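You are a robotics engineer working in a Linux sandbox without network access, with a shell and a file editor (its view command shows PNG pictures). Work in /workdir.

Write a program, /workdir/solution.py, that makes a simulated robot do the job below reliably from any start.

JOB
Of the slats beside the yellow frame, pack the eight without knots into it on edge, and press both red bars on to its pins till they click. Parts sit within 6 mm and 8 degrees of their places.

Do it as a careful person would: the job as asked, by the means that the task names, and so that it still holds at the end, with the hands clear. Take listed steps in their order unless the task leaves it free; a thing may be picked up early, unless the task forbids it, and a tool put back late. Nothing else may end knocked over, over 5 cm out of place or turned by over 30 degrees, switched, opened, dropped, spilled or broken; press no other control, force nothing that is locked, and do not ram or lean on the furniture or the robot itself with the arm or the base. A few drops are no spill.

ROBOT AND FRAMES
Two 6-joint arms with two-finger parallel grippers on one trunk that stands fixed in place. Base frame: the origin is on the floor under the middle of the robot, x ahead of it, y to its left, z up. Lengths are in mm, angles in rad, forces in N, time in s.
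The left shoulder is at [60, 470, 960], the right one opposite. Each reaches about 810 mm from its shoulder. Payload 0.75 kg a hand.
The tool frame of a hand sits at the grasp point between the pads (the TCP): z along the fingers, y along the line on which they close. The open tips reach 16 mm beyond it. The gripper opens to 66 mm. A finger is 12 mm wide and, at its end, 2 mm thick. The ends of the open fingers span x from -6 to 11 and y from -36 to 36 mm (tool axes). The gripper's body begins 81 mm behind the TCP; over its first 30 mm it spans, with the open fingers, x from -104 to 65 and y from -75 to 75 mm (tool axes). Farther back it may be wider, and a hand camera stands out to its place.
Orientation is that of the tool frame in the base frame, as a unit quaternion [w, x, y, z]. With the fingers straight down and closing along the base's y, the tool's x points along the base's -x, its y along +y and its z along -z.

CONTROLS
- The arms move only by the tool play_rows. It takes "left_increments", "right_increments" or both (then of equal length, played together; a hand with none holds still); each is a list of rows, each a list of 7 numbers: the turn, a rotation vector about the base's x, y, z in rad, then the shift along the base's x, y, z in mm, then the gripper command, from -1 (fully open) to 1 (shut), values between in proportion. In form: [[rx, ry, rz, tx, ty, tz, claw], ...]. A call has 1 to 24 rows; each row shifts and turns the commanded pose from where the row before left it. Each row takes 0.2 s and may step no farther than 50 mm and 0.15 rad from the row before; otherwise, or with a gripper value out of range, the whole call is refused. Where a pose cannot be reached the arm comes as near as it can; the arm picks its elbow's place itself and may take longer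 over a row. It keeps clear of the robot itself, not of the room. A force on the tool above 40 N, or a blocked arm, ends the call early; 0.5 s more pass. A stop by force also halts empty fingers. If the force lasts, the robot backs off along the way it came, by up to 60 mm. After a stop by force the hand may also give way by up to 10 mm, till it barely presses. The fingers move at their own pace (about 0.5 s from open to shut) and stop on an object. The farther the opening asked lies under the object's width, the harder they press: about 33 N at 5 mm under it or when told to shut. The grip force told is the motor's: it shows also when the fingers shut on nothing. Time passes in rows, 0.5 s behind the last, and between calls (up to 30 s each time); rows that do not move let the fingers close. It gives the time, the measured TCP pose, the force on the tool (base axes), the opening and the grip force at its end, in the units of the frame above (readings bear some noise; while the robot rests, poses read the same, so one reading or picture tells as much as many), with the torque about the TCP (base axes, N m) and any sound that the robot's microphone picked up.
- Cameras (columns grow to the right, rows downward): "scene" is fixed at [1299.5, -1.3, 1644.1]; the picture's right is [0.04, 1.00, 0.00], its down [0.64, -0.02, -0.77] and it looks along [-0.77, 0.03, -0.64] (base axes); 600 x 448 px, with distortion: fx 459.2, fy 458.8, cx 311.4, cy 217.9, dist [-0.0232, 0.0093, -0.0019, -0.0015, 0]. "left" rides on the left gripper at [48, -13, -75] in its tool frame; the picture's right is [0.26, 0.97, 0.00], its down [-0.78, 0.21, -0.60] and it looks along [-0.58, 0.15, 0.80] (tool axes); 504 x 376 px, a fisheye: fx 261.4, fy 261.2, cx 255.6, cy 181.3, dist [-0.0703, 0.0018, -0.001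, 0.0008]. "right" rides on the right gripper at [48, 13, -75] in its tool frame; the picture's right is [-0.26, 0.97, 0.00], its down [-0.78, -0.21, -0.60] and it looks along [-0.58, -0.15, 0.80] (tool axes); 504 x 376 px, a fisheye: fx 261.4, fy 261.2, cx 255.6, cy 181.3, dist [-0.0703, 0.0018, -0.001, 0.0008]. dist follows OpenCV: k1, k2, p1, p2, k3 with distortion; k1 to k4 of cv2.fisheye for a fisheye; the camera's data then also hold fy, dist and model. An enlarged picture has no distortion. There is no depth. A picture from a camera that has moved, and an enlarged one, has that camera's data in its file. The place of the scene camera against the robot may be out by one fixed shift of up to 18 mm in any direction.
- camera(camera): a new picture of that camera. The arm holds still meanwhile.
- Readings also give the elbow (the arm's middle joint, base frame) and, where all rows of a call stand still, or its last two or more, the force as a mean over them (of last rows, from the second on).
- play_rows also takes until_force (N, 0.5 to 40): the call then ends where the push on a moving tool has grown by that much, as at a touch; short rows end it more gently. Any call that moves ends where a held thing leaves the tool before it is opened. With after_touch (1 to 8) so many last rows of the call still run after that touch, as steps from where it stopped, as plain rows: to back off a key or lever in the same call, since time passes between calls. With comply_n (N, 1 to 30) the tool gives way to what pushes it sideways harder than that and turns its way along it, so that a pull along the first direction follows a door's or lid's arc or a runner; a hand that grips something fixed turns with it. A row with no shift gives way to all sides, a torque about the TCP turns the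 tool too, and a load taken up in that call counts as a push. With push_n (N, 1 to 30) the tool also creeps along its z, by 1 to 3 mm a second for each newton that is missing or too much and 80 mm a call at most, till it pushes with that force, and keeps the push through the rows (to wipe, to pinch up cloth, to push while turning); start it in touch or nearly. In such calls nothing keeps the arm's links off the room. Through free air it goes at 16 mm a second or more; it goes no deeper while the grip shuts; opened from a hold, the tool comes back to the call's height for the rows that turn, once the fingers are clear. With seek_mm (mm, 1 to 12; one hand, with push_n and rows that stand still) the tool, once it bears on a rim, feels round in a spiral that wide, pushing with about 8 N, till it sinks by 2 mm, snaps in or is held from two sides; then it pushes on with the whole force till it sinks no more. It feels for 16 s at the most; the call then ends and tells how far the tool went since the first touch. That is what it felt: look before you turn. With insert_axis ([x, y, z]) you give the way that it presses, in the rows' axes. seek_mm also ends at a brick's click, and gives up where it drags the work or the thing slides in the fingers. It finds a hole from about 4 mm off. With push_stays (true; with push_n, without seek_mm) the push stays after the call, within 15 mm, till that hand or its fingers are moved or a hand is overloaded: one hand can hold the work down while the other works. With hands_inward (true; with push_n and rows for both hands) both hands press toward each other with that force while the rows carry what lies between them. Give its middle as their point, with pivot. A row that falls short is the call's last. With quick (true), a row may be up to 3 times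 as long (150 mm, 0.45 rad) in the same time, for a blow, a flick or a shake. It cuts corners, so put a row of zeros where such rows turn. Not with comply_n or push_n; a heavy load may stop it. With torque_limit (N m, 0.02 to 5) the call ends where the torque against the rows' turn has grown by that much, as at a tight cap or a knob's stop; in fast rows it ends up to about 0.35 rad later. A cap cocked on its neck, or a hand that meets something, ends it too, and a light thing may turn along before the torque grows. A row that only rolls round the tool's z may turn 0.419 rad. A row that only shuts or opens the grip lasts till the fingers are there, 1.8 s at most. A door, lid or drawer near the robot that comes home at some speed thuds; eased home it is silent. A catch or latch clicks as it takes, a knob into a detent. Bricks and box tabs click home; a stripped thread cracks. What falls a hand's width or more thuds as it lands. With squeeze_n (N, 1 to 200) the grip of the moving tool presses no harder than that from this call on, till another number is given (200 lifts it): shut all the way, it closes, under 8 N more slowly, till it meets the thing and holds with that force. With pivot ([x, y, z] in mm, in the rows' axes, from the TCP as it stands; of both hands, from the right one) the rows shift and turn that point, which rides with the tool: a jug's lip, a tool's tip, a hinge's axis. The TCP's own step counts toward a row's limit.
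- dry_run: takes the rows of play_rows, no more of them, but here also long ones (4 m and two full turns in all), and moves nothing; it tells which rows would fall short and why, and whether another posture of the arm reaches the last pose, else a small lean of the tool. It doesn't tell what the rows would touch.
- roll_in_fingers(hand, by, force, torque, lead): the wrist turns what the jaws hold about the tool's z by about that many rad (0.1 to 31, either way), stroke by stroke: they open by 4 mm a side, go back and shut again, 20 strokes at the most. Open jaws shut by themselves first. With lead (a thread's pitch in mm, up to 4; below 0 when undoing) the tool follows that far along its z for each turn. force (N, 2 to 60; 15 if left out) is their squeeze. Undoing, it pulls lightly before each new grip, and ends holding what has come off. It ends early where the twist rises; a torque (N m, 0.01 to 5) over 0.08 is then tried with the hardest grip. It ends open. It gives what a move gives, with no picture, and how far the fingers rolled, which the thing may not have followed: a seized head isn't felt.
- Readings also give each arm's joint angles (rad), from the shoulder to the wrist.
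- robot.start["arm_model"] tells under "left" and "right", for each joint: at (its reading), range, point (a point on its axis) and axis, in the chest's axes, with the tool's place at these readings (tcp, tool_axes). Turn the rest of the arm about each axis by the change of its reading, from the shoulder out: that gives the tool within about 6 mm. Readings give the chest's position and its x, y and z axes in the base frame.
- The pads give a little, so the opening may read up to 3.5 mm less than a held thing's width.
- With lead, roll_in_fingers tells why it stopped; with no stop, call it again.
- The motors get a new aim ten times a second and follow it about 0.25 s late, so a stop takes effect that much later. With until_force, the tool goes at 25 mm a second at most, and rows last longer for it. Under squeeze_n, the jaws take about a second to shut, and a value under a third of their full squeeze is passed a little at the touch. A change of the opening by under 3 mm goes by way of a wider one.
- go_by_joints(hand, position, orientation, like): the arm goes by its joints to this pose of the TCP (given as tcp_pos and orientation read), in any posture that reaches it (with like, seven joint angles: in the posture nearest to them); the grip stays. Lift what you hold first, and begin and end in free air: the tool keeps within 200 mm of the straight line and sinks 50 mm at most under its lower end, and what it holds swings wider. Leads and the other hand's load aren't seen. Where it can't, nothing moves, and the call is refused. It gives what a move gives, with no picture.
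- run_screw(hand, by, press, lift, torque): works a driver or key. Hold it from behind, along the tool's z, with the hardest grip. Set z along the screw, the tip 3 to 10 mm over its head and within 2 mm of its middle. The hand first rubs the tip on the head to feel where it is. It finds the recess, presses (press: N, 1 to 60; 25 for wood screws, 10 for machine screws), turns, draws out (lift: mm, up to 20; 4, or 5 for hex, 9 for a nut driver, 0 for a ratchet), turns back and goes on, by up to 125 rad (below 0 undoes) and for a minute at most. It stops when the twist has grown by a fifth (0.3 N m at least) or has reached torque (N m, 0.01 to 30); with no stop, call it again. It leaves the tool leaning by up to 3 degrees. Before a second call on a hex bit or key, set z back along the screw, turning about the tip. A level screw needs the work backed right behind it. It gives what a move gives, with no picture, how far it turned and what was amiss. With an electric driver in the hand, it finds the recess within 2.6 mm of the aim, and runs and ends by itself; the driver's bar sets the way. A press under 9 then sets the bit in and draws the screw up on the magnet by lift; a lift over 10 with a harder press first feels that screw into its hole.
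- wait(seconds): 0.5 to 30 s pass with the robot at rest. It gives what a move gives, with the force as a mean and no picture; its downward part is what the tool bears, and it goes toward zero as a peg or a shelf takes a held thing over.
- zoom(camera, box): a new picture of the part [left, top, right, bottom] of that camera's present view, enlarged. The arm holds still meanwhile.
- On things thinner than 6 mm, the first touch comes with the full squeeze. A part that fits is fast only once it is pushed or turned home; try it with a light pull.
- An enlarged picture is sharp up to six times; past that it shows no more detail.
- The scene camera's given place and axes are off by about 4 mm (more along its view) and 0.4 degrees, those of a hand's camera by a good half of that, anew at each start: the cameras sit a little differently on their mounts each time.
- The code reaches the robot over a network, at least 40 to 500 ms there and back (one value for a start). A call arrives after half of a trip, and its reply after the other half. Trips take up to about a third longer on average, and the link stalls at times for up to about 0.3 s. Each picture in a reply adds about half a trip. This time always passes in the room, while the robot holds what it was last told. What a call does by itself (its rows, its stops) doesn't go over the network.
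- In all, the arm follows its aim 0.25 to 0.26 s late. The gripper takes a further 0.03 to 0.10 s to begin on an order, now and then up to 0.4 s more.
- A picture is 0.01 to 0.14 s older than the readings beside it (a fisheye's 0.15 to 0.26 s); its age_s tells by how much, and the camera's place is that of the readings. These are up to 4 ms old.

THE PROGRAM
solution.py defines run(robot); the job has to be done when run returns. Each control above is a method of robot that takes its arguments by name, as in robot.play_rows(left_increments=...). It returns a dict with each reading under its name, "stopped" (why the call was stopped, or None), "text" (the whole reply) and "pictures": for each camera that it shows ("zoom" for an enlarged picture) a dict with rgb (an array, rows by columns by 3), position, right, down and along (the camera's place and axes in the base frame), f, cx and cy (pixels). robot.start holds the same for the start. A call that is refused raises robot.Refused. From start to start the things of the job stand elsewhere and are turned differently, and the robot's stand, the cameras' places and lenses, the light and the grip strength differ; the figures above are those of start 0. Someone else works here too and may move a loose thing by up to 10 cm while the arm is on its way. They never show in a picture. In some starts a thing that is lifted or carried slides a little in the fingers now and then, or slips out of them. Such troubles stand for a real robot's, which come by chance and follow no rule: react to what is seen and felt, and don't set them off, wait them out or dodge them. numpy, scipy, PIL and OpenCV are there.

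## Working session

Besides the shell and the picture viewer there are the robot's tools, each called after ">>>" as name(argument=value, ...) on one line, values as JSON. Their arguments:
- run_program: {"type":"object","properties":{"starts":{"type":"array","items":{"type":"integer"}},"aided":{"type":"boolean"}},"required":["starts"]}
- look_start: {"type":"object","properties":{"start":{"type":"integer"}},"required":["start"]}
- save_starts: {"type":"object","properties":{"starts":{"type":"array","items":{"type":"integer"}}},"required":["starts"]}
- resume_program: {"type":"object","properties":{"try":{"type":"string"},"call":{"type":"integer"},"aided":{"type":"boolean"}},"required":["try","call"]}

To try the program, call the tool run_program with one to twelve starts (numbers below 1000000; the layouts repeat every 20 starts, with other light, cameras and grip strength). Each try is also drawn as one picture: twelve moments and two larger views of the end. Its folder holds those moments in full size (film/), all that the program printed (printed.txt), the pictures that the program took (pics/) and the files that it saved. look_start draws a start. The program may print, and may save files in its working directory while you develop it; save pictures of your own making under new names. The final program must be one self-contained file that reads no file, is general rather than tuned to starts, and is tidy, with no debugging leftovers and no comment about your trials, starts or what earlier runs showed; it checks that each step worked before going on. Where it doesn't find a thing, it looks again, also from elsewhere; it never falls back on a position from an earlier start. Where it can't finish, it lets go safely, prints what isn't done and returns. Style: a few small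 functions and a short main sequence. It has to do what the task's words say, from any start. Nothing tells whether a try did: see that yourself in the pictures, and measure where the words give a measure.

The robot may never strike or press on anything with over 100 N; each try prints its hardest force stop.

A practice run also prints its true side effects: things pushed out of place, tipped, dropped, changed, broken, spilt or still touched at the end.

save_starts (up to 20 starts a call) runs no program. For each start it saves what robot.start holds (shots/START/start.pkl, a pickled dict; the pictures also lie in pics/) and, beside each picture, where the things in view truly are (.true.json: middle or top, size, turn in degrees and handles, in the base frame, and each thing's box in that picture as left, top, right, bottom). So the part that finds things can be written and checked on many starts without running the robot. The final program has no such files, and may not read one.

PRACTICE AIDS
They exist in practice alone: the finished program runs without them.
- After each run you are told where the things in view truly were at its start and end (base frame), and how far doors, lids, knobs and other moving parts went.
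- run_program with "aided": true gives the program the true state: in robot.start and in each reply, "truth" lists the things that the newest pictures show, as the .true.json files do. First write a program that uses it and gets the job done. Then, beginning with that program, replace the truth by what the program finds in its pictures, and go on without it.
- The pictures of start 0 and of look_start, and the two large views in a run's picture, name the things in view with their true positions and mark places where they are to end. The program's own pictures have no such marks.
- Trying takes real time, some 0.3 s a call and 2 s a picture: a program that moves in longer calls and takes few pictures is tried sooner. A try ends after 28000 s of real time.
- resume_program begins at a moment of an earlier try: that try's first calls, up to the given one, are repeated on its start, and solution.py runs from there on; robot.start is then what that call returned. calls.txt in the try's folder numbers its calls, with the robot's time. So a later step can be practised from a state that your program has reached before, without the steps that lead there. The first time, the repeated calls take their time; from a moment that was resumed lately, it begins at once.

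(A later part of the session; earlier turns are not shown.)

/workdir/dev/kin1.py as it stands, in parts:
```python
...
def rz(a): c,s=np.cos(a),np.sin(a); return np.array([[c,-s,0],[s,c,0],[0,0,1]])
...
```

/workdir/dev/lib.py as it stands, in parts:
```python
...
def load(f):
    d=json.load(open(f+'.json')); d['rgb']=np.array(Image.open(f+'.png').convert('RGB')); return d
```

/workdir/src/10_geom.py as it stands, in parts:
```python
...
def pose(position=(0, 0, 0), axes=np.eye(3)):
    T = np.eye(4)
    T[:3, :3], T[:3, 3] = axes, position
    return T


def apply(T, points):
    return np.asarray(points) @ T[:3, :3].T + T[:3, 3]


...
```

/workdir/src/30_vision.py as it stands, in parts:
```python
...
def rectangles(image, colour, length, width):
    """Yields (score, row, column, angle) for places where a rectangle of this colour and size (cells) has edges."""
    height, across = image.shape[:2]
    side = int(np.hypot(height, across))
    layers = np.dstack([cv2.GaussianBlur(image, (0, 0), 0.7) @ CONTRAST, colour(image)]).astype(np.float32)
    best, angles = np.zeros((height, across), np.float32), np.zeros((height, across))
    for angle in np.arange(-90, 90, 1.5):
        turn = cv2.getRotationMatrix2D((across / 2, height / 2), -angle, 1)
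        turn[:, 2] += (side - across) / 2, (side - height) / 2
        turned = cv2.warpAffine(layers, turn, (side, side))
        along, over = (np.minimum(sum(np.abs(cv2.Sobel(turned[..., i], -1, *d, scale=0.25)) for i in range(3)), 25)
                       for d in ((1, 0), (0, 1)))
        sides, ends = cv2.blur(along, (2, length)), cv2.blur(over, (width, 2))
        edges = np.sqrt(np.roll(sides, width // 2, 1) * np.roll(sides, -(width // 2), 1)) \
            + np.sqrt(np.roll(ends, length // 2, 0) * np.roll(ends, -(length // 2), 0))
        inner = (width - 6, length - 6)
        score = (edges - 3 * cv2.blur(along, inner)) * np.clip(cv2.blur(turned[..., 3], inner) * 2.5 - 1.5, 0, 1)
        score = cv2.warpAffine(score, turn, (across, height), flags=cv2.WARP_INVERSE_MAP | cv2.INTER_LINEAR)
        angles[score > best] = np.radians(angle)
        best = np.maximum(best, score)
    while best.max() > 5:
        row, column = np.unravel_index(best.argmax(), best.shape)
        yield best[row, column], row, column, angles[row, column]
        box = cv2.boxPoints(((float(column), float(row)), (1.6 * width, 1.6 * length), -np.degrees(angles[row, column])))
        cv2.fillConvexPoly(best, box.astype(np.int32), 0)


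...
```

```bash
cd /workdir && cat dev/lib.py dev/t7.py dev/kin1.py && cat solution.py
```

```text
import glob,pickle,json,sys,time
from PIL import Image
for _f in sorted(glob.glob('/workdir/src/*.py')): exec(compile(open(_f).read(),_f,'exec'))
np.set_printoptions(precision=1,suppress=True,linewidth=200)
def overlay(view,items,k=1):
    im=cv2.resize(view.data['rgb'],None,fx=k,fy=k,interpolation=cv2.INTER_CUBIC)
    for T,(pts,ok) in items:
        for uv,o in zip(view.pixels(apply(T,pts)),ok):
            cv2.circle(im,tuple(int(v) for v in (uv+.5)*k),1,(0,255,0) if o else (255,0,255),-1)
    return im
def sheet(ims,n,name='/workdir/pics/a.png'):
    w=max(i.shape[1] for i in ims); h=max(i.shape[0] for i in ims)
    W=Image.new('RGB',(w*n,h*((len(ims)+n-1)//n)))
    for k,i in enumerate(ims): W.paste(Image.fromarray(np.clip(i,0,255).astype(np.uint8)),(w*(k%n),h*(k//n)))
    W.save(name)
def load(f):
    d=json.load(open(f+'.json')); d['rgb']=np.array(Image.open(f+'.png').convert('RGB')); return d
exec(open('dev/lib.py').read())
ims=[]
for d in sorted(glob.glob('runs/006_*')):
    start,strips,shots,logs=pickle.load(open(d+'/log.pkl','rb')); t0=time.time()
    tr=start['truth']; ft=[t for t in tr if 'frame' in t['name']][0]
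    v=View(start['pictures']['scene']); F=find_frame(v,800); t1=time.time()-t0
    F2,s=locate(View(strips[5]),FRAME,F,spread([.005,.005,.1],20),14)
    print(d,'frame',F[:3,3],F2[:3,3]-ft['centre']+[0,0,40],np.degrees(step_between(np.eye(4),F2)[:3]),ft['yaw'],round(s,2),'t',round(t1,1),[round(p['f']) for p in strips])
    views=[View(p) for p in strips[:5]]; z=F2[2,3]
    o=np.array([F2[0,3]-260,F2[1,3]-720,z+15]); im=top_view(views,o,(250,720),2)
    for solid in(SLAT,BAR):
        t0=time.time(); out=[]
        for sc,r,c,a in rectangles(im,solid.colour,int(solid.size[0]/2),int(solid.size[1]/2)):
            T=pose(o+[2*r,2*c,-solid.size[2]/2],rz(a))
            v=min(views,key=lambda v:norm(v.project(T[:3,3])-[300,224]))
            T2,s=locate(v,solid,T,spread([.002,.002,.05],[5,5,1]),6,[(FRAME,F2)])
            t=min(tr,key=lambda t:norm(t['centre']-T2[:3,3]))
            print('  ',t['name'][:6],round(sc),round(s,2),T2[:3,3]-t['centre']-(F2[:3,3]-ft['centre']+[0,0,40]),round((np.degrees(heading(T2))-t.get('yaw',0)+90)%180-90,1),round(float(knottiness(v,T2)),2) if solid is SLAT else '',end='|')
            out.append(T2)
        print(round(time.time()-t0,1))
        for T in out: cv2.polylines(im,[((apply(T,solid.corners[[1,3,7,5]])-o)[:,1::-1]/2).astype(np.int32)],True,(0,255,0))
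    ims.append(im)
sheet(ims,2)
JOINTS=[0,1,3,4,5,6]
DOWN=np.diag([-1.,1,-1])
def rx(a): c,s=np.cos(a),np.sin(a); return np.array([[1,0,0],[0,c,-s],[0,s,c]])
def ry(a): c,s=np.cos(a),np.sin(a); return np.array([[c,0,s],[0,1,0],[-s,0,c]])
def rz(a): c,s=np.cos(a),np.sin(a); return np.array([[c,-s,0],[s,c,0],[0,0,1]])
def pose(r,h):
    q=r[h+'_orientation']
    return make(r[h+'_tcp_pos'],Rot.from_quat([*q[1:],q[0]]).as_matrix())
class Arm:
    def __init__(s,robot,h,start=None):
        start=start or robot.start
        s.robot,s.h=robot,h; s.side=1 if h=='left' else -1; s.g=-1; s.r=start; s.log=[]
        m=start['arm_model'][h]; P=np.array(m['point']); up=P[3]-P[1]
        s.shoulder=P[1]+start['chest position']; s.L=np.linalg.norm([up,P[5]-P[3],m['tcp']-P[5]],axis=1)
        s.bend=np.arctan2(np.hypot(*up[:2]),up[2])-m['at'][1]
    def fk(s,q):
        k=-s.side; R=rz(k*q[0]); p=s.shoulder+R@(s.L[0]*ry(q[1]+s.bend)[:,2]+s.L[1]*ry(q[1]+q[2])[:,2])
        R=R@ry(q[1]+q[2])@rz(k*q[3])@ry(q[4])@rz(k*q[5])
        return make(p+s.L[2]*R[:,2],R)
    def ik(s,T):
        k=-s.side; w=T[:3,3]-s.L[2]*T[:3,2]-s.shoulder; a,b=s.L[:2]
        c=(w@w-a*a-b*b)/(2*a*b)
        if c>np.cos(.25): return None
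        e=np.arccos(c); head=np.arctan2(w[1],w[0]); up=np.arctan2(np.hypot(*w[:2]),w[2])-np.arctan2(b*np.sin(e),a+b*c)
        W=(rz(head)@ry(up+e)).T@T[:3,:3]
        return np.array([k*head,up-s.bend,e+s.bend,k*np.arctan2(W[1,2],W[0,2]),np.arccos(W[2,2]),k*np.arctan2(W[2,1],-W[2,0])])
    def joints(s): return np.array(s.r[s.h+'_joint angles'])[JOINTS]
    def home(s,T):
        x,y,z,w=Rot.from_matrix(T[:3,:3]).as_quat(); s.q=s.ik(T); s.T=T
        s.r=s.robot.go_by_joints(hand=s.h,position=T[:3,3].tolist(),orientation=[w,x,y,z],like=np.insert(s.q,2,0).tolist())
        print(s.r['text'][:60],pose(s.r,s.h)[:3,3]-T[:3,3],s.r['stopped'])
    def goq(s,q,g=None,still=1,speed=1,**kw):
        if g is not None: s.g=g
        n=int(max(1,np.ceil(np.abs((q-s.q)*[1.6,1.6,1.3,1,1,1]).max()/.07/speed)))
        rows=[]
        for f in list(np.arange(1,n)/n)+([1-.3/n,1-.1/n] if n>1 else [])+[1]:
            T=s.fk(s.q+(q-s.q)*f)
            rows.append([*map(float,rv(T[:3,:3]@s.T[:3,:3].T)),*map(float,T[:3,3]-s.T[:3,3]),s.g]); s.T=T
        rows+=[[0,0,0,0,0,0,s.g]]*still
        while rows:
            s.r=s.robot.play_rows(**{s.h+'_increments':rows[:24]},**kw); rows=rows[24:]
        s.log.append((q,q-s.q,{k:v for k,v in s.r.items() if k not in('text','pictures')})); s.q=q
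        if s.r['stopped']: print('STOPPED',s.r['stopped'])
    def go(s,T,**kw):
        q=s.ik(T)
        if q is None or abs(q[5])>3: return False
        s.goq(q,**kw); return True
def truth(r,name): return [t for t in r['truth'] if name in t['name']]
import pickle,time
import cv2, itertools
import numpy as np
from scipy.spatial.transform import Rotation as Rot
def rot(v): return Rot.from_rotvec(v).as_matrix()
def rv(R): return Rot.from_matrix(R).as_rotvec()
def make(p=(0,0,0),R=np.eye(3)):
    T=np.eye(4); T[:3,:3]=R; T[:3,3]=p; return T
def apply(T,p): return p@T[:3,:3].T+T[:3,3]
inv=np.linalg.inv
def box(x0,x1,y0,y1,z0,z1): return np.sort([[x0,y0,z0],[x1,y1,z1]],axis=0).astype(float)
FRAME=[box(s*56.5,s*80,-78,78,0,15) for s in(1,-1)]+[box(-114,114,s*38,s*62,0,5) for s in(1,-1)]+\
  [box(s*114,s*117,-62,62,0,29.5) for s in(1,-1)]+[box(s*58.3,s*77.7,t*62.2,t*78,15,66) for s in(1,-1) for t in(1,-1)]
class View:
    def __init__(s,pic):
        s.pic=pic; s.rgb=pic['rgb'].astype(np.float32)
        A=np.array([pic['right'],pic['down'],pic['along']],float).T
        s.T=make(pic['position'],Rot.from_matrix(A).as_matrix())
    def project(s,p):
        c=(p-s.T[:3,3])@s.T[:3,:3]; pic=s.pic; k=pic.get('dist')
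        if pic.get('model')=='fisheye':
            r=np.hypot(c[...,0],c[...,1])+1e-9; t=np.arctan2(r,c[...,2])
            xy=c[...,:2]*(t*(1+k[0]*t**2+k[1]*t**4+k[2]*t**6+k[3]*t**8)/r)[...,None]
        else:
            xy=c[...,:2]/np.maximum(c[...,2:],1)
            if k is not None:
                x,y=xy[...,0],xy[...,1]; q=x*x+y*y; g=1+k[0]*q+k[1]*q*q+k[4]*q**3
                xy=np.stack([x*g+2*k[2]*x*y+k[3]*(q+2*x*x),y*g+k[2]*(q+2*y*y)+2*k[3]*x*y],-1)
        return xy*[pic['f'],pic.get('fy',pic['f'])]+[pic['cx'],pic['cy']]
    def sample(s,uv):
        uv=uv.astype(np.float32)
        return cv2.remap(s.rgb,uv[...,0],uv[...,1],cv2.INTER_LINEAR,borderMode=cv2.BORDER_CONSTANT)
def edges(boxes,step=4):
    P,D,O=[],[],[]
    for b in boxes:
        for a in range(3):
            i,j=(a+1)%3,(a+2)%3
            n=max(1,int((b[1,a]-b[0,a])/step))
            for u,v in itertools.product((0,1),(0,1)):
                p=np.zeros((n,3)); p[:,a]=b[0,a]+(np.arange(n)+.5)/n*(b[1,a]-b[0,a]); p[:,i]=b[u,i]; p[:,j]=b[v,j]
                o=np.zeros(3); o[i]=2*u-1; o[j]=2*v-1
                P.append(p); D.append(np.tile(np.eye(3)[a],(n,1))); O.append(np.tile(o,(n,1)))
    return map(np.vstack,(P,D,O))
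def hits(boxes,eye,p,upto=1.):
    b=np.array(boxes); d=(p-eye)[:,None,:]; d=np.where(np.abs(d)<1e-9,1e-9,d)
    t0=(b[None,:,0]-eye)/d; t1=(b[None,:,1]-eye)/d
    near=np.minimum(t0,t1).max(-1); far=np.maximum(t0,t1).min(-1)
    return ((near<far)&(far>0)&(near<upto)).any(1)
def yellow(c):
    return np.clip(((np.minimum(c[...,0],c[...,1])-c[...,2])/(c.sum(-1)+30)-.09)/.06,0,1)
def outline(view,boxes,T,step=4):
    P,D,O=edges(boxes,step); eye=apply(inv(T),view.T[:3,3])
    ray=P-eye; N=np.cross(ray,D); N/=np.linalg.norm(N,axis=1)[:,None]+1e-9; N*=np.sign((N*O).sum(1))[:,None]
    keep=~hits(boxes,eye,P+1.2*N,9)&hits(boxes,eye,P-.3*N,9)
    return P[keep],D[keep],N[keep]
def fit(view,boxes,T,colour,reaches=(20,12,8,5,3,3),dbg=None):
    for reach in reaches:
        P,D,N=outline(view,boxes,T); p=apply(T,P); uv=view.project(p)
        t=view.project(p+D@T[:3,:3].T)-uv; n=np.stack([-t[:,1],t[:,0]],1); n/=np.linalg.norm(n,axis=1)[:,None]+1e-9
        n*=np.sign(((view.project(p+N@T[:3,:3].T)-uv)*n).sum(1))[:,None]
        s=np.arange(-reach-3,reach+3.1,.5)
        c=view.sample(uv[:,None]+s[None,:,None]*n[:,None]); m=colour(c)
        g=np.linalg.norm(c[:,2:]-c[:,:-2],axis=-1)[:,5:-5]
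        lit=c.max(-1)>55
        w=np.clip(m[:,:-12]-m[:,12:],0,1)*lit[:,12:]
        sc=g*w*np.exp(-.5*(s[6:-6]/reach)**2)
        k=np.clip(sc.argmax(1),1,sc.shape[1]-2); i=np.arange(len(k))
        a,b,d=g[i,k-1],g[i,k],g[i,k+1]
        off=s[6:-6][k]+.5*np.clip((a-d)/(2*(a-2*b+d)-1e-6),-1,1)
        ok=sc[i,k]>5
        G=np.stack([((view.project(p+e*.1)-uv)*n).sum(1)*10 for e in np.eye(3)],1)
        J=np.hstack([np.cross(p-T[:3,3],G),G])[ok]; r=off[ok]; x=np.zeros(6)
        for it in range(8):
            W=1/(1+((r-J@x)/max(.5,reach/4))**2)
            x=np.linalg.solve(J.T@(J*W[:,None])+np.diag([300]*3+[.01]*3),J.T@(W*r))
        T=make(T[:3,3]+x[3:],rot(x[:3])@T[:3,:3])
    e=r-J@x
    if dbg is not None: dbg.append((uv,uv+off[:,None]*n,ok))
    return T,(np.abs(e)<1).sum(),np.median(np.abs(e))
def draw(view,dbg,k=2):
    im=cv2.resize(view.pic['rgb'],None,fx=k,fy=k,interpolation=cv2.INTER_CUBIC)
    for uv,q,ok in dbg:
        for a,b,o in zip(uv,q,ok):
            cv2.circle(im,tuple(int(v) for v in (a+.5)*k),1,(0,255,0) if o else (255,0,0),-1)
    return im
JOINTS=[0,1,3,4,5,6]
DOWN=np.diag([-1.,1,-1])
def rx(a): c,s=np.cos(a),np.sin(a); return np.array([[1,0,0],[0,c,-s],[0,s,c]])
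def ry(a): c,s=np.cos(a),np.sin(a); return np.array([[c,0,s],[0,1,0],[-s,0,c]])
def rz(a): c,s=np.cos(a),np.sin(a); return np.array([[c,-s,0],[s,c,0],[0,0,1]])
def pose(r,h):
    q=r[h+'_orientation']
    return make(r[h+'_tcp_pos'],Rot.from_quat([*q[1:],q[0]]).as_matrix())
class Arm:
    def __init__(s,robot,h,start=None):
        start=start or robot.start
        s.robot,s.h=robot,h; s.side=1 if h=='left' else -1; s.g=-1; s.r=start; s.log=[]
        m=start['arm_model'][h]; P=np.array(m['point']); up=P[3]-P[1]
        s.shoulder=P[1]+start['chest position']; s.L=np.linalg.norm([up,P[5]-P[3],m['tcp']-P[5]],axis=1)
        s.bend=np.arctan2(np.hypot(*up[:2]),up[2])-m['at'][1]
    def fk(s,q):
        k=-s.side; R=rz(k*q[0]); p=s.shoulder+R@(s.L[0]*ry(q[1]+s.bend)[:,2]+s.L[1]*ry(q[1]+q[2])[:,2])
        R=R@ry(q[1]+q[2])@rz(k*q[3])@ry(q[4])@rz(k*q[5])
        return make(p+s.L[2]*R[:,2],R)
    def ik(s,T):
        k=-s.side; w=T[:3,3]-s.L[2]*T[:3,2]-s.shoulder; a,b=s.L[:2]
        c=(w@w-a*a-b*b)/(2*a*b)
        if c>np.cos(.25): return None
        e=np.arccos(c); head=np.arctan2(w[1],w[0]); up=np.arctan2(np.hypot(*w[:2]),w[2])-np.arctan2(b*np.sin(e),a+b*c)
        W=(rz(head)@ry(up+e)).T@T[:3,:3]
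        return np.array([k*head,up-s.bend,e+s.bend,k*np.arctan2(W[1,2],W[0,2]),np.arccos(W[2,2]),k*np.arctan2(W[2,1],-W[2,0])])
    def joints(s): return np.array(s.r[s.h+'_joint angles'])[JOINTS]
    def home(s,T):
        x,y,z,w=Rot.from_matrix(T[:3,:3]).as_quat(); s.q=s.ik(T); s.T=T
        s.r=s.robot.go_by_joints(hand=s.h,position=T[:3,3].tolist(),orientation=[w,x,y,z],like=np.insert(s.q,2,0).tolist())
        print(s.r['text'][:60],pose(s.r,s.h)[:3,3]-T[:3,3],s.r['stopped'])
    def goq(s,q,g=None,still=1,speed=1,**kw):
        if g is not None: s.g=g
        n=int(max(1,np.ceil(np.abs((q-s.q)*[1.6,1.6,1.3,1,1,1]).max()/.07/speed)))
        rows=[]
        for f in list(np.arange(1,n)/n)+([1-.3/n,1-.1/n] if n>1 else [])+[1]:
            T=s.fk(s.q+(q-s.q)*f)
            rows.append([*map(float,rv(T[:3,:3]@s.T[:3,:3].T)),*map(float,T[:3,3]-s.T[:3,3]),s.g]); s.T=T
        rows+=[[0,0,0,0,0,0,s.g]]*still
        while rows:
            s.r=s.robot.play_rows(**{s.h+'_increments':rows[:24]},**kw); rows=rows[24:]
        s.log.append((q,q-s.q,{k:v for k,v in s.r.items() if k not in('text','pictures')})); s.q=q
        if s.r['stopped']: print('STOPPED',s.r['stopped'])
    def go(s,T,**kw):
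        q=s.ik(T)
        if q is None or abs(q[5])>3: return False
        s.goq(q,**kw); return True
def truth(r,name): return [t for t in r['truth'] if name in t['name']]
np.set_printoptions(precision=2,suppress=True,linewidth=200)
def run(robot):
    A=[Arm(robot,'left'),Arm(robot,'right')]; shots=[]; strips=[]
    f=np.array(truth(robot.start,'frame')[0]['centre']); sv=View(robot.start['pictures']['scene'])
    def zoom(pts):
        uv=sv.project(np.array(pts,float)); lo=np.clip(uv.min(0),0,[600,448]); hi=np.clip(uv.max(0),0,[600,448])
        return robot.zoom(camera='scene',box=[*map(int,lo),*map(int,hi)])['pictures']['zoom']
    for a in A: a.home(make([330,a.side*400,1040],DOWN))
    for y in np.arange(-2,3)*280:
        strips.append(zoom([[f[0]+dx,f[1]+y+dy,815] for dx in(-200,180) for dy in(-160,160)]))
    strips.append(zoom([[f[0]+dx,f[1]+dy,z] for dx in(-120,120) for dy in(-85,85) for z in(800,880)]))
    rng=np.random.default_rng(int(f[0]))
    def shot(a,tag):
        r=robot.camera(camera=a.h); shots.append((a.h,tag,a.r,r['pictures'][a.h],r['truth']))
    for a in A:
        d=f-a.shoulder; head=np.arctan2(d[1],d[0]); u=np.array([np.cos(head),np.sin(head),0]); k=0
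        for back,lean,roll in[(150,.0,0),(100,.3,0),(60,.5,np.pi-a.side*.6),(40,.6,np.pi-a.side*.9),(200,.1,.5),(130,.6,-a.side*1.5),(170,.6,0)]:
            if k<4 and a.go(make(f-u*back+[0,0,110],rz(head)@ry(-lean)@rz(roll)@DOWN)): shot(a,'frame'); k+=1
        ts=[t for t in truth(robot.start,'clean') if (t['centre'][1]-f[1])*a.side>0]; ts.sort(key=lambda t:abs(t['centre'][1]-f[1]))
        bar=[t for t in truth(robot.start,'bar') if (t['centre'][1]-f[1])*a.side>0]
        for t in [ts[0],ts[2]]+bar:
            yaw=np.radians((t['yaw']+90)%180-90); p=np.array(t['centre'])-rz(yaw)[:,0]*45
            for lean in(0,.3,.5,.7):
                R=rz(yaw)@ry(-lean)@DOWN
                if a.ik(make(p+[0,0,5],R)) is not None and a.ik(make(p+[0,0,110],R)) is not None:
                    for hgt in(110,55):
                        a.go(make(p+[0,0,hgt],R)); shot(a,t)
                    a.go(make(p+[0,0,110],R)); break
        a.go(make([330,a.side*400,1040],DOWN))
    pickle.dump((robot.start,strips,shots,[a.log for a in A]),open('log.pkl','wb'))
```

```bash
cd /workdir && sed -i 's/edges = np.sqrt(np.roll(sides, width \/\/ 2, 1) \* np.roll(sides, -(width \/\/ 2), 1)) \\/edges = np.abs(np.roll(sides, width \/\/ 2, 1) * np.roll(sides, -(width \/\/ 2), 1)) ** 0.5 \\/; s/+ np.sqrt(np.roll(ends, length \/\/ 2, 0) \* np.roll(ends, -(length \/\/ 2), 0))/+ np.abs(np.roll(ends, length \/\/ 2, 0) * np.roll(ends, -(length \/\/ 2), 0)) ** 0.5/' src/30_vision.py && time python dev/t7.py
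```

```text
runs/006_start10 frame [586. 104. 800.] [ 2.9  9.4 23.1] [ 0.3  0.3 -4.2] -94.0 0.92 t 5.8 [1519, 1590, 1661, 1510, 1778, 2015]
   clean  43 0.99 [ 3.3 -0.   0.2] 0.0 0.08|   clean  42 1.0 [-3.9  1.   0.5] 0.0 0.08|   clean  42 0.91 [4.4 0.8 0.2] 0.3 0.04|   clean  41 1.0 [-4.6  1.9  0.5] 0.4 0.05|   clean  41 0.99 [-2.   0.2  0.5] 0.0 0.08|   clean  40 0.94 [3.7 0.3 0.2] 0.5 0.04|   clean  40 0.99 [-1.4  0.2  0.4] -0.4 0.05|   knotty 39 0.57 [-2.3  2.5  0.8] -0.4 0.35|   clean  39 0.86 [ 1.1 -0.2  0.4] 0.4 0.06|   knotty 37 0.34 [ 1.9 -0.7  0.5] 1.2 0.39|   keeper 11 0.01 [   4.4 -136.5   -0.5] -16.9 0.3|5.7
   keeper 38 0.91 [-5.7  4.1 -1. ] -0.4 |   keeper 37 1.0 [ 4.1  0.7 -1. ] -0.1 |   meter  6 0.02 [  31.8 -212.6  -18. ] -88.6 |   meter  5 0.05 [   9.3 -191.4  -18. ] -63.4 |4.9
runs/006_start13 frame [530.  12. 800.] [-7.5 -2.7 13.4] [ 0.3 -0.   1.3] -89.0 0.92 t 6.4 [915, 1141, 1384, 1614, 1860, 2110]
   clean  41 0.99 [ 1.7 -2.1  0. ] -0.2 0.03|   clean  40 0.94 [-2.7  2.5  0.3] 0.7 0.04|   clean  40 0.99 [ 1.4 -2.   0. ] 0.2 0.07|   clean  40 0.99 [-2.1  2.   0.3] 0.3 0.06|   clean  39 0.98 [ 2.1 -2.3  0.1] 0.3 0.04|   clean  38 0.98 [-1.   1.5  0.2] -0.1 0.08|   clean  38 0.99 [ 0.7 -0.8  0.1] -0.3 0.07|   clean  38 0.63 [-19.6  80.4   0.3] -5.1 0.33|   knotty 35 0.44 [ 0.5 -1.8  0.3] 1.3 0.37|   clean  15 0.75 [-11.3   0.5   0.4] 0.3 0.09|   clean  11 0.11 [-159.9  116.5    0.6] -81.6 0.0|   clean  8 0.02 [-150.9   62.     0.5] -89.0 0.0|   keeper 7 0.0 [-154.    36.    -0.5] 69.0 0.0|   keeper 7 0.17 [-188.4   77.4   -0.6] -74.1 0.21|   clean  6 0.18 [-93.3  36.5   0.5] -85.2 0.63|   clean  5 0.08 [-14.2 -42.4   0.5] -65.6 0.58|5.4
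   keeper 38 0.99 [ 2.4 -2.5 -1. ] 0.7 |   keeper 36 0.98 [-4.7  5.5 -0.9] 0.2 |   keeper 30 0.48 [  3.5 -18.3  -0.8] 0.2 |4.8
runs/006_start17 frame [494.  28. 800.] [-15.9  -0.8   3.1] [ 0.1  0.1 -1.5] 88.0 0.98 t 5.2 [1253, 1099, 1336, 1510, 1896, 1804]
   clean  43 0.99 [-2.5  1.3  0.3] 0.1 0.05|   clean  43 0.97 [ 0.9 -1.9  0.3] 0.4 0.07|   clean  42 0.81 [ 1.3 -1.8  0.3] 0.2 0.04|   clean  42 0.99 [-0.8 -0.5  0.3] -0.2 0.07|   clean  41 1.0 [-2.4  1.6  0.3] 0.3 0.08|   clean  41 1.0 [ 1.8 -2.8  0.9] 0.0 0.07|   knotty 40 0.57 [-1.6 -1.4  0.4] -0.1 0.33|   clean  40 1.0 [-1.5  0.2  0.2] -0.1 0.07|   knotty 39 0.82 [ 0.6 -3.4  0.4] -0.1 0.39|   clean  29 1.0 [-0.1 -1.7  0.5] 0.1 0.06|   keeper 17 0.49 [  87.6 -127.9   -0.4] -40.8 0.1|5.4
   keeper 38 1.0 [ 2.2 -3.1 -1.1] 0.5 |   keeper 37 1.0 [-4.1  2.8 -1. ] 0.2 |   rubber 5 0.07 [  20.9 -132.3  -32. ] 21.0 |5.7
runs/006_start3 frame [502.  24. 800.] [-0.3 -9.1  6.8] [ 0.1 -0.1 -2. ] -92.0 0.85 t 5.0 [1516, 1834, 1875, 1612, 1670, 2303]
   clean  43 0.88 [ 4.2 -0.3  0.2] 0.4 0.05|   clean  43 0.96 [-1.8  0.7  0.2] -0.3 0.05|   clean  42 0.88 [ 3.6 -0.   0.2] 0.4 0.08|   clean  42 0.9 [ 4.6 -0.7  0.3] 0.5 0.05|   clean  42 0.99 [-1.8  0.7  0.2] 0.0 0.09|   clean  41 0.99 [-0.8 -0.1  0.1] 0.5 0.07|   knotty 40 0.46 [-0.3  0.1  0.4] -1.3 0.34|   clean  40 0.98 [-0.   0.1  0.1] 0.0 0.05|   knotty 39 0.67 [ 1.5 -2.1  0.4] -0.0 0.4|   clean  39 0.96 [ 0.6 -0.3  0.3] 0.3 0.08|5.1
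   keeper 38 1.0 [-3.2  2.7 -1.1] -0.2 |   keeper 38 0.99 [ 3.2 -0.7 -1. ] -0.2 |   keeper 29 0.45 [25.3  9.9 -1.1] -0.2 |   rubber 6 0.04 [  2.6 -95.7 -32. ] 20.3 |5.3
runs/006_start5 frame [518.  68. 800.] [-3.6 -1.2  8.7] [-0.  -0.2  2.8] -87.0 0.96 t 6.0 [1744, 1565, 1384, 1128, 1036, 2006]
   clean  40 0.99 [-1.1 -0.3  0.3] 0.1 0.08|   clean  40 0.87 [-1.4  1.2  0.5] -0.8 0.04|   clean  38 1.0 [1.1 0.9 0.2] 0.1 0.06|   clean  38 0.99 [1.6 1.9 0.3] -0.2 0.04|   clean  37 0.96 [-2.3 -0.1  0.4] 0.1 0.04|   clean  36 0.99 [1.1 1.6 0.1] -0.1 0.05|   clean  35 0.99 [0.8 0.7 0.1] 0.2 0.06|   knotty 34 0.57 [1.7 3.3 0.4] -0.7 0.32|   knotty 34 0.57 [-1.   2.5  0.4] -1.0 0.37|   keeper 13 0.29 [-171.5 -111.6   -0.2] -57.9 0.16|   keeper 11 0.05 [-140.3   18.2   -0.5] -50.6 0.0|   clean  11 0.9 [-0.8  0.7  0.3] -0.6 0.04|   clean  8 0.05 [-175.5  -16.8    0.5] -75.4 0.0|   clean  7 0.09 [-219.    -0.3    0.6] -88.9 0.07|   clean  6 0.02 [-212.4   95.3    0.5] -89.8 0.0|   pack f 5 0.04 [-189.5  -16.2  -32.5] -4.3 0.0|5.7
   keeper 37 0.99 [-3.1 -1.7 -1. ] -0.4 |   keeper 36 0.98 [ 2.2  3.  -1. ] -0.7 |   rubber 5 0.09 [   1.2 -133.6  -32. ] -25.9 |4.8
runs/006_start7 frame [522.  92. 800.] [-1.9  1.7 13.3] [-0.2 -0.2  0.2] -90.0 0.92 t 6.3 [1841, 1647, 1372, 1041, 1054, 1944]
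   clean  43 0.98 [-1.5 -1.4  0.2] 0.3 0.08|   clean  43 0.98 [1.4 2.2 0.2] -0.3 0.07|   clean  42 0.89 [2.  1.9 0.2] -0.1 0.09|   clean  42 0.93 [-1.6 -1.1  0.3] -0.2 0.05|   clean  42 0.99 [-2.3 -1.5  0.2] -0.7 0.04|   clean  40 0.98 [0.9 1.1 0.2] -0.3 0.07|   clean  40 0.57 [-14.5 -91.    0.4] -0.6 0.34|   clean  39 0.98 [0.5 0.5 0.2] -0.5 0.14|   knotty 39 0.57 [-1.2  1.5  0.3] -0.7 0.39|   clean  37 0.94 [-0.5 -0.7  0.3] 0.0 0.06|6.3
   keeper 37 0.99 [-2.7 -3.3 -0.9] -0.1 |   keeper 36 0.98 [ 2.1  1.9 -1. ] -0.4 |   keeper 28 0.44 [ 4.7 20.  -1. ] -0.2 |7.0
real	1m45.272s
user	1m54.064s
sys	0m5.190s
```

View /workdir/pics/a.png

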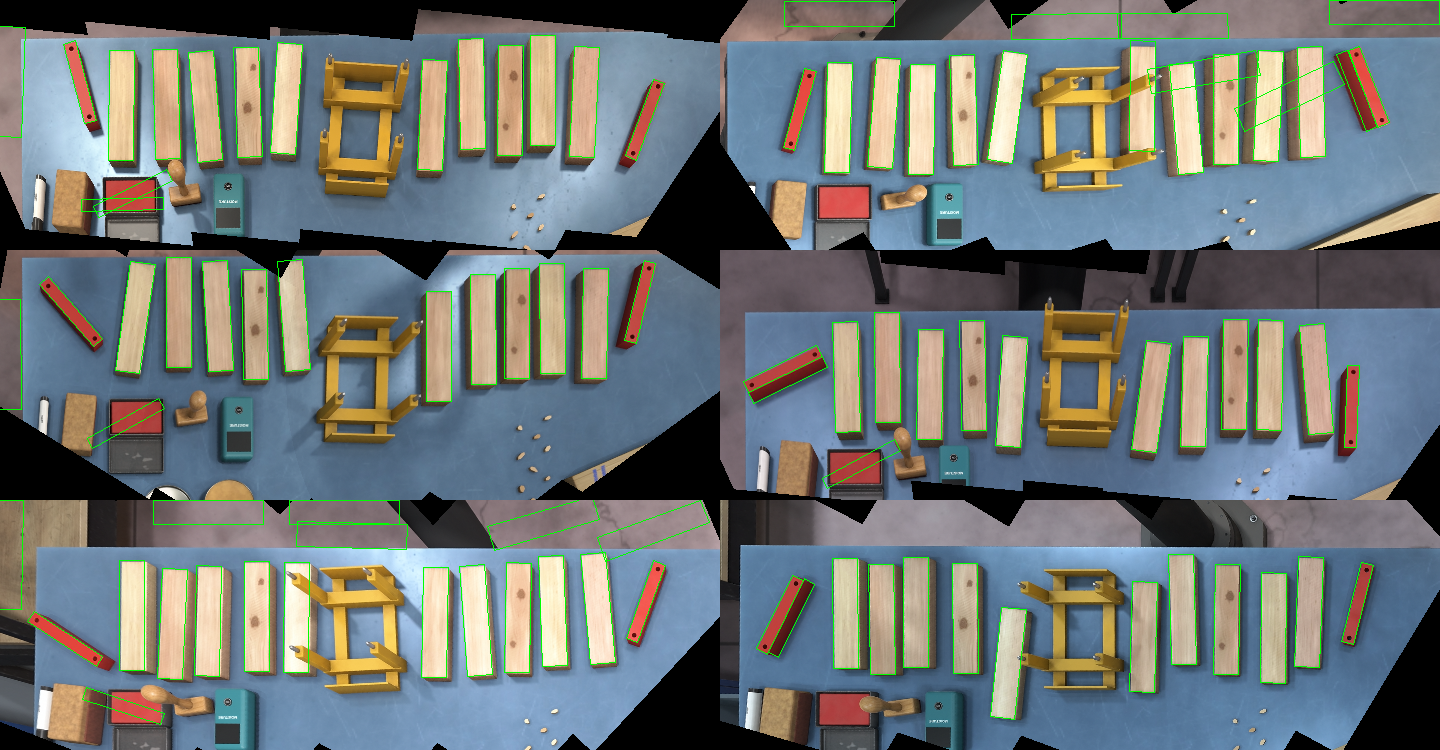

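```bash
cd /workdir && cat > dev/t8.py <<'E'
exec(open('dev/lib.py').read())
for s in range(20):
    tr=json.load(open(glob.glob(f'shots/{s}/pics/*scene.true.json')[0]))
    tr=tr if isinstance(tr,list) else tr.get('things',tr)
    f=[t for t in tr if 'frame' in t['name']][0]; c=np.array(f['centre']); yaw=np.radians(f['yaw']%180-90)
    F=pose([c[0],c[1],800],rz(yaw))
    sl=sorted([(round(t['centre'][1]-c[1]),t['name'][0]) for t in tr if 'slat' in t['name']])
    kx=np.mean([t['centre'][0] for t in tr if 'knotty' in t['name']])
    out=[]
    for side in(1,-1):
        sh=np.array([60,470*side,960])
        o=[]
        for lam in(30,45):
            l=np.radians(lam)
            o.append(norm(apply(F,[0,-side*54,62]+213*np.array([-np.sin(l),0,np.cos(l)]))-sh))
        for lam in(30,45):
            l=np.radians(lam)
            o.append(norm(apply(F,[68,0,74]+208*np.array([0,side*np.sin(l),np.cos(l)]))-sh))
        out.append(np.round(o).astype(int))
    print(s,c[:2].round(),round(np.degrees(yaw)),'edge gap',round(c[0]-117-(kx-140)),*out,[f'{a}{b}' for a,b in sl if abs(a)<330])
E
python dev/t8.py
```

```text
0 [504.  97.] -5 edge gap 24 [541 508 597 577] [722 703 686 652] ['-315c', '-227k', '-154c', '142c', '224c', '295k']
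1 [460.  77.] 1 edge gap 80 [544 517 556 529] [672 650 653 621] ['-284c', '-207k', '-126c', '146c', '236c', '315k']
2 [446.  91.] -1 edge gap 66 [521 493 541 516] [683 663 649 615] ['-298c', '-221k', '-128c', '137c', '220c', '301k']
3 [514.  32.] -2 edge gap 34 [604 575 631 606] [665 641 659 629] ['-300c', '-212k', '-136c', '143c', '230c', '310k']
4 [359.  75.] -1 edge gap 28 [494 473 480 450] [637 622 579 542] ['-298c', '-205k', '-126c', '133c', '219c', '317k']
5 [529.  79.] 3 edge gap 49 [587 558 610 585] [703 676 710 682] ['-303c', '-209k', '-127c', '149c', '231c', '313k']
6 [545.  90.] -10 edge gap 65 [563 525 646 631] [747 729 702 666] ['-296c', '-220k', '-148c', '138c', '231c', '302k']
7 [525. 101.] 0 edge gap 45 [561 530 603 581] [726 702 715 684] ['-327c', '-231k', '-143c', '127c', '204c']
8 [387.  82.] -2 edge gap 6 [497 473 500 472] [655 639 601 564] ['-281c', '-212k', '-143c', '137c', '239c', '310k']
9 [462.  82.] -3 edge gap 32 [533 503 564 540] [686 667 650 615] ['-291c', '-212k', '-138c', '131c', '223c', '310k']
10 [610.  93.] -4 edge gap 80 [617 580 691 673] [773 748 767 736] ['-309c', '-223k', '-147c', '145c', '224c', '299k']
11 [558. -13.] 0 edge gap 28 [670 642 688 661] [650 620 674 648] ['-304c', '-217k', '-137c', '148c', '231c', '305k']
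12 [458. -12.] 1 edge gap 78 [618 595 605 574] [593 568 595 566] ['-292c', '-218k', '-144c', '134c', '225c', '304k']
13 [543.   0.] 1 edge gap 63 [653 625 666 639] [649 620 670 644] ['-314c', '-230k', '-144c', '124c', '211c']
14 [553.  90.] -2 edge gap 73 [584 550 637 616] [735 710 725 694] ['-304c', '-220k', '-145c', '138c', '230c']
15 [447.  38.] 2 edge gap 17 [572 549 564 535] [630 606 620 589] ['-304c', '-218k', '-144c', '141c', '227c', '304k']
16 [546. -60.] -6 edge gap 66 [690 659 718 693] [618 591 627 599] ['-296c', '-220k', '-151c', '138c', '233c', '302k']
17 [514.  26.] -2 edge gap 134 [609 580 634 609] [660 636 655 625] ['-282c', '-206k', '-130c', '158c', '247c', '316k']
18 [448.  99.] 1 edge gap 18 [519 492 535 509] [687 666 660 627] ['-301c', '-229k', '-140c', '138c', '217c', '293k']
19 [517.  90.] -1 edge gap 36 [563 531 603 580] [714 691 700 668] ['-312c', '-220k', '-137c', '130c', '225c', '302k']
```

```bash
cd /workdir && python - <<'E'
import pickle,numpy as np
start,strips,shots,logs=pickle.load(open('runs/006_start3/log.pkl','rb'))
h,tag,r,p,tr=shots[2]
print({k:v for k,v in r.items() if k not in('pictures','truth','text')})
print(r['text'][:900])
print({k:v for k,v in p.items() if k!='rgb'})
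print({k:v for k,v in strips[0].items() if k!='rgb'},strips[0]['rgb'].shape)
print(start['arm_model']['left']['range'])
print(tr[0])
E
```

```text
{'stopped': None, 'clock': 23.2, 'left_tcp_pos': [470.7, 74.7, 945.4], 'left_orientation': [0.018, 0.751, -0.614, 0.242], 'left_contact_force': [0.8, 0.3, 2.8], 'left_moment': [0.15, 0.11, -0.02], 'left_grip_width': 65.8, 'left_grasp_force': 0.0, 'left_joint angles': [0.766, 0.463, 0.0, 1.381, -0.003, 0.81, 2.538], 'left_elbow': [192.8, 339.5, 1202.6], 'right_tcp_pos': [329.1, -399.7, 1034.3], 'right_orientation': [-0.011, 0.001, 1.0, -0.002], 'right_contact_force': [2.4, 1.5, 0.5], 'right_moment': [0.02, 0.07, 0.02], 'right_grip_width': 65.9, 'right_grasp_force': 0.2, 'right_joint angles': [0.253, -0.248, 0.0, 1.923, 0.003, 1.489, 0.253], 'right_elbow': [43.7, -473.2, 1261.7], "left joints allow a turn about the tool's z of": [5.585, -0.524], 'chest position': [-0.1, -0.1, 960.0], 'chest axes': [[1.0, 0.0, 0.0], [0.0, 1.0, 0.0], [0.0, 0.0, 1.0]]}
clock: 23.2
left_tcp_pos: [470.7, 74.7, 945.4]
left_orientation: [0.018, 0.751, -0.614, 0.242]
left_contact_force: [0.8, 0.3, 2.8]
left_moment: [0.15, 0.11, -0.02]
left_grip_width: 65.8
left_grasp_force: 0.0
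left_joint angles: [0.766, 0.463, 0.0, 1.381, -0.003, 0.81, 2.538]
left_elbow: [192.8, 339.5, 1202.6]
right_tcp_pos: [329.1, -399.7, 1034.3]
right_orientation: [-0.011, 0.001, 1.0, -0.002]
right_contact_force: [2.4, 1.5, 0.5]
right_moment: [0.02, 0.07, 0.02]
right_grip_width: 65.9
right_grasp_force: 0.2
right_joint angles: [0.253, -0.248, 0.0, 1.923, 0.003, 1.489, 0.253]
right_elbow: [43.7, -473.2, 1261.7]
left joints allow a turn about the tool's z of: [5.585, -0.524]
chest position: [-0.1, -0.1, 960.0]
chest axes: [[1.0, 0.0, 0.0], [0.0, 1.0, 0.0], [0.0, 0.0, 1.0]]
{'position': array([ 463.4,   59. , 1034.1]), 'right': array([-0.8676, -0.4704, -0.1607]), 'down': array([-0.4939,  0.8523,  0.1718]), 'along': array([ 0.0561,  0.2285, -0.9719]), 'f': 261.4, 'cx': 255.6, 'cy': 181.3, 'fy': 261.2, 'dist': array([-0.0703,  0.0018, -0.001 ,  0.0008]), 'model': 'fisheye', 'age_s': 0.223}
{'position': array([1417.3, -116.1, 1546.2]), 'right': array([0.0948, 0.9955, 0.    ]), 'down': array([ 0.5276, -0.0502, -0.848 ]), 'along': array([-0.8442,  0.0804, -0.53  ]), 'f': 1516.0, 'cx': 1018.0, 'cy': -16.4, 'age_s': 0.033} (447, 600, 3)
[[-3.05433, 3.05433], [-1.81514, 1.22173], [0.0, 0.0], [0.03491, 3.10669], [-3.05433, 3.05433], [-1.8326, 2.19911], [-3.05433, 3.05433]]
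{'name': 'pack frame', 'centre': [514.0, 32.0, 840.0], 'size': [156.0, 234.0, 80.0], 'yaw': -92.0, 'tilt': 0, 'foot_top_z': [800.0, 880.0]}
```

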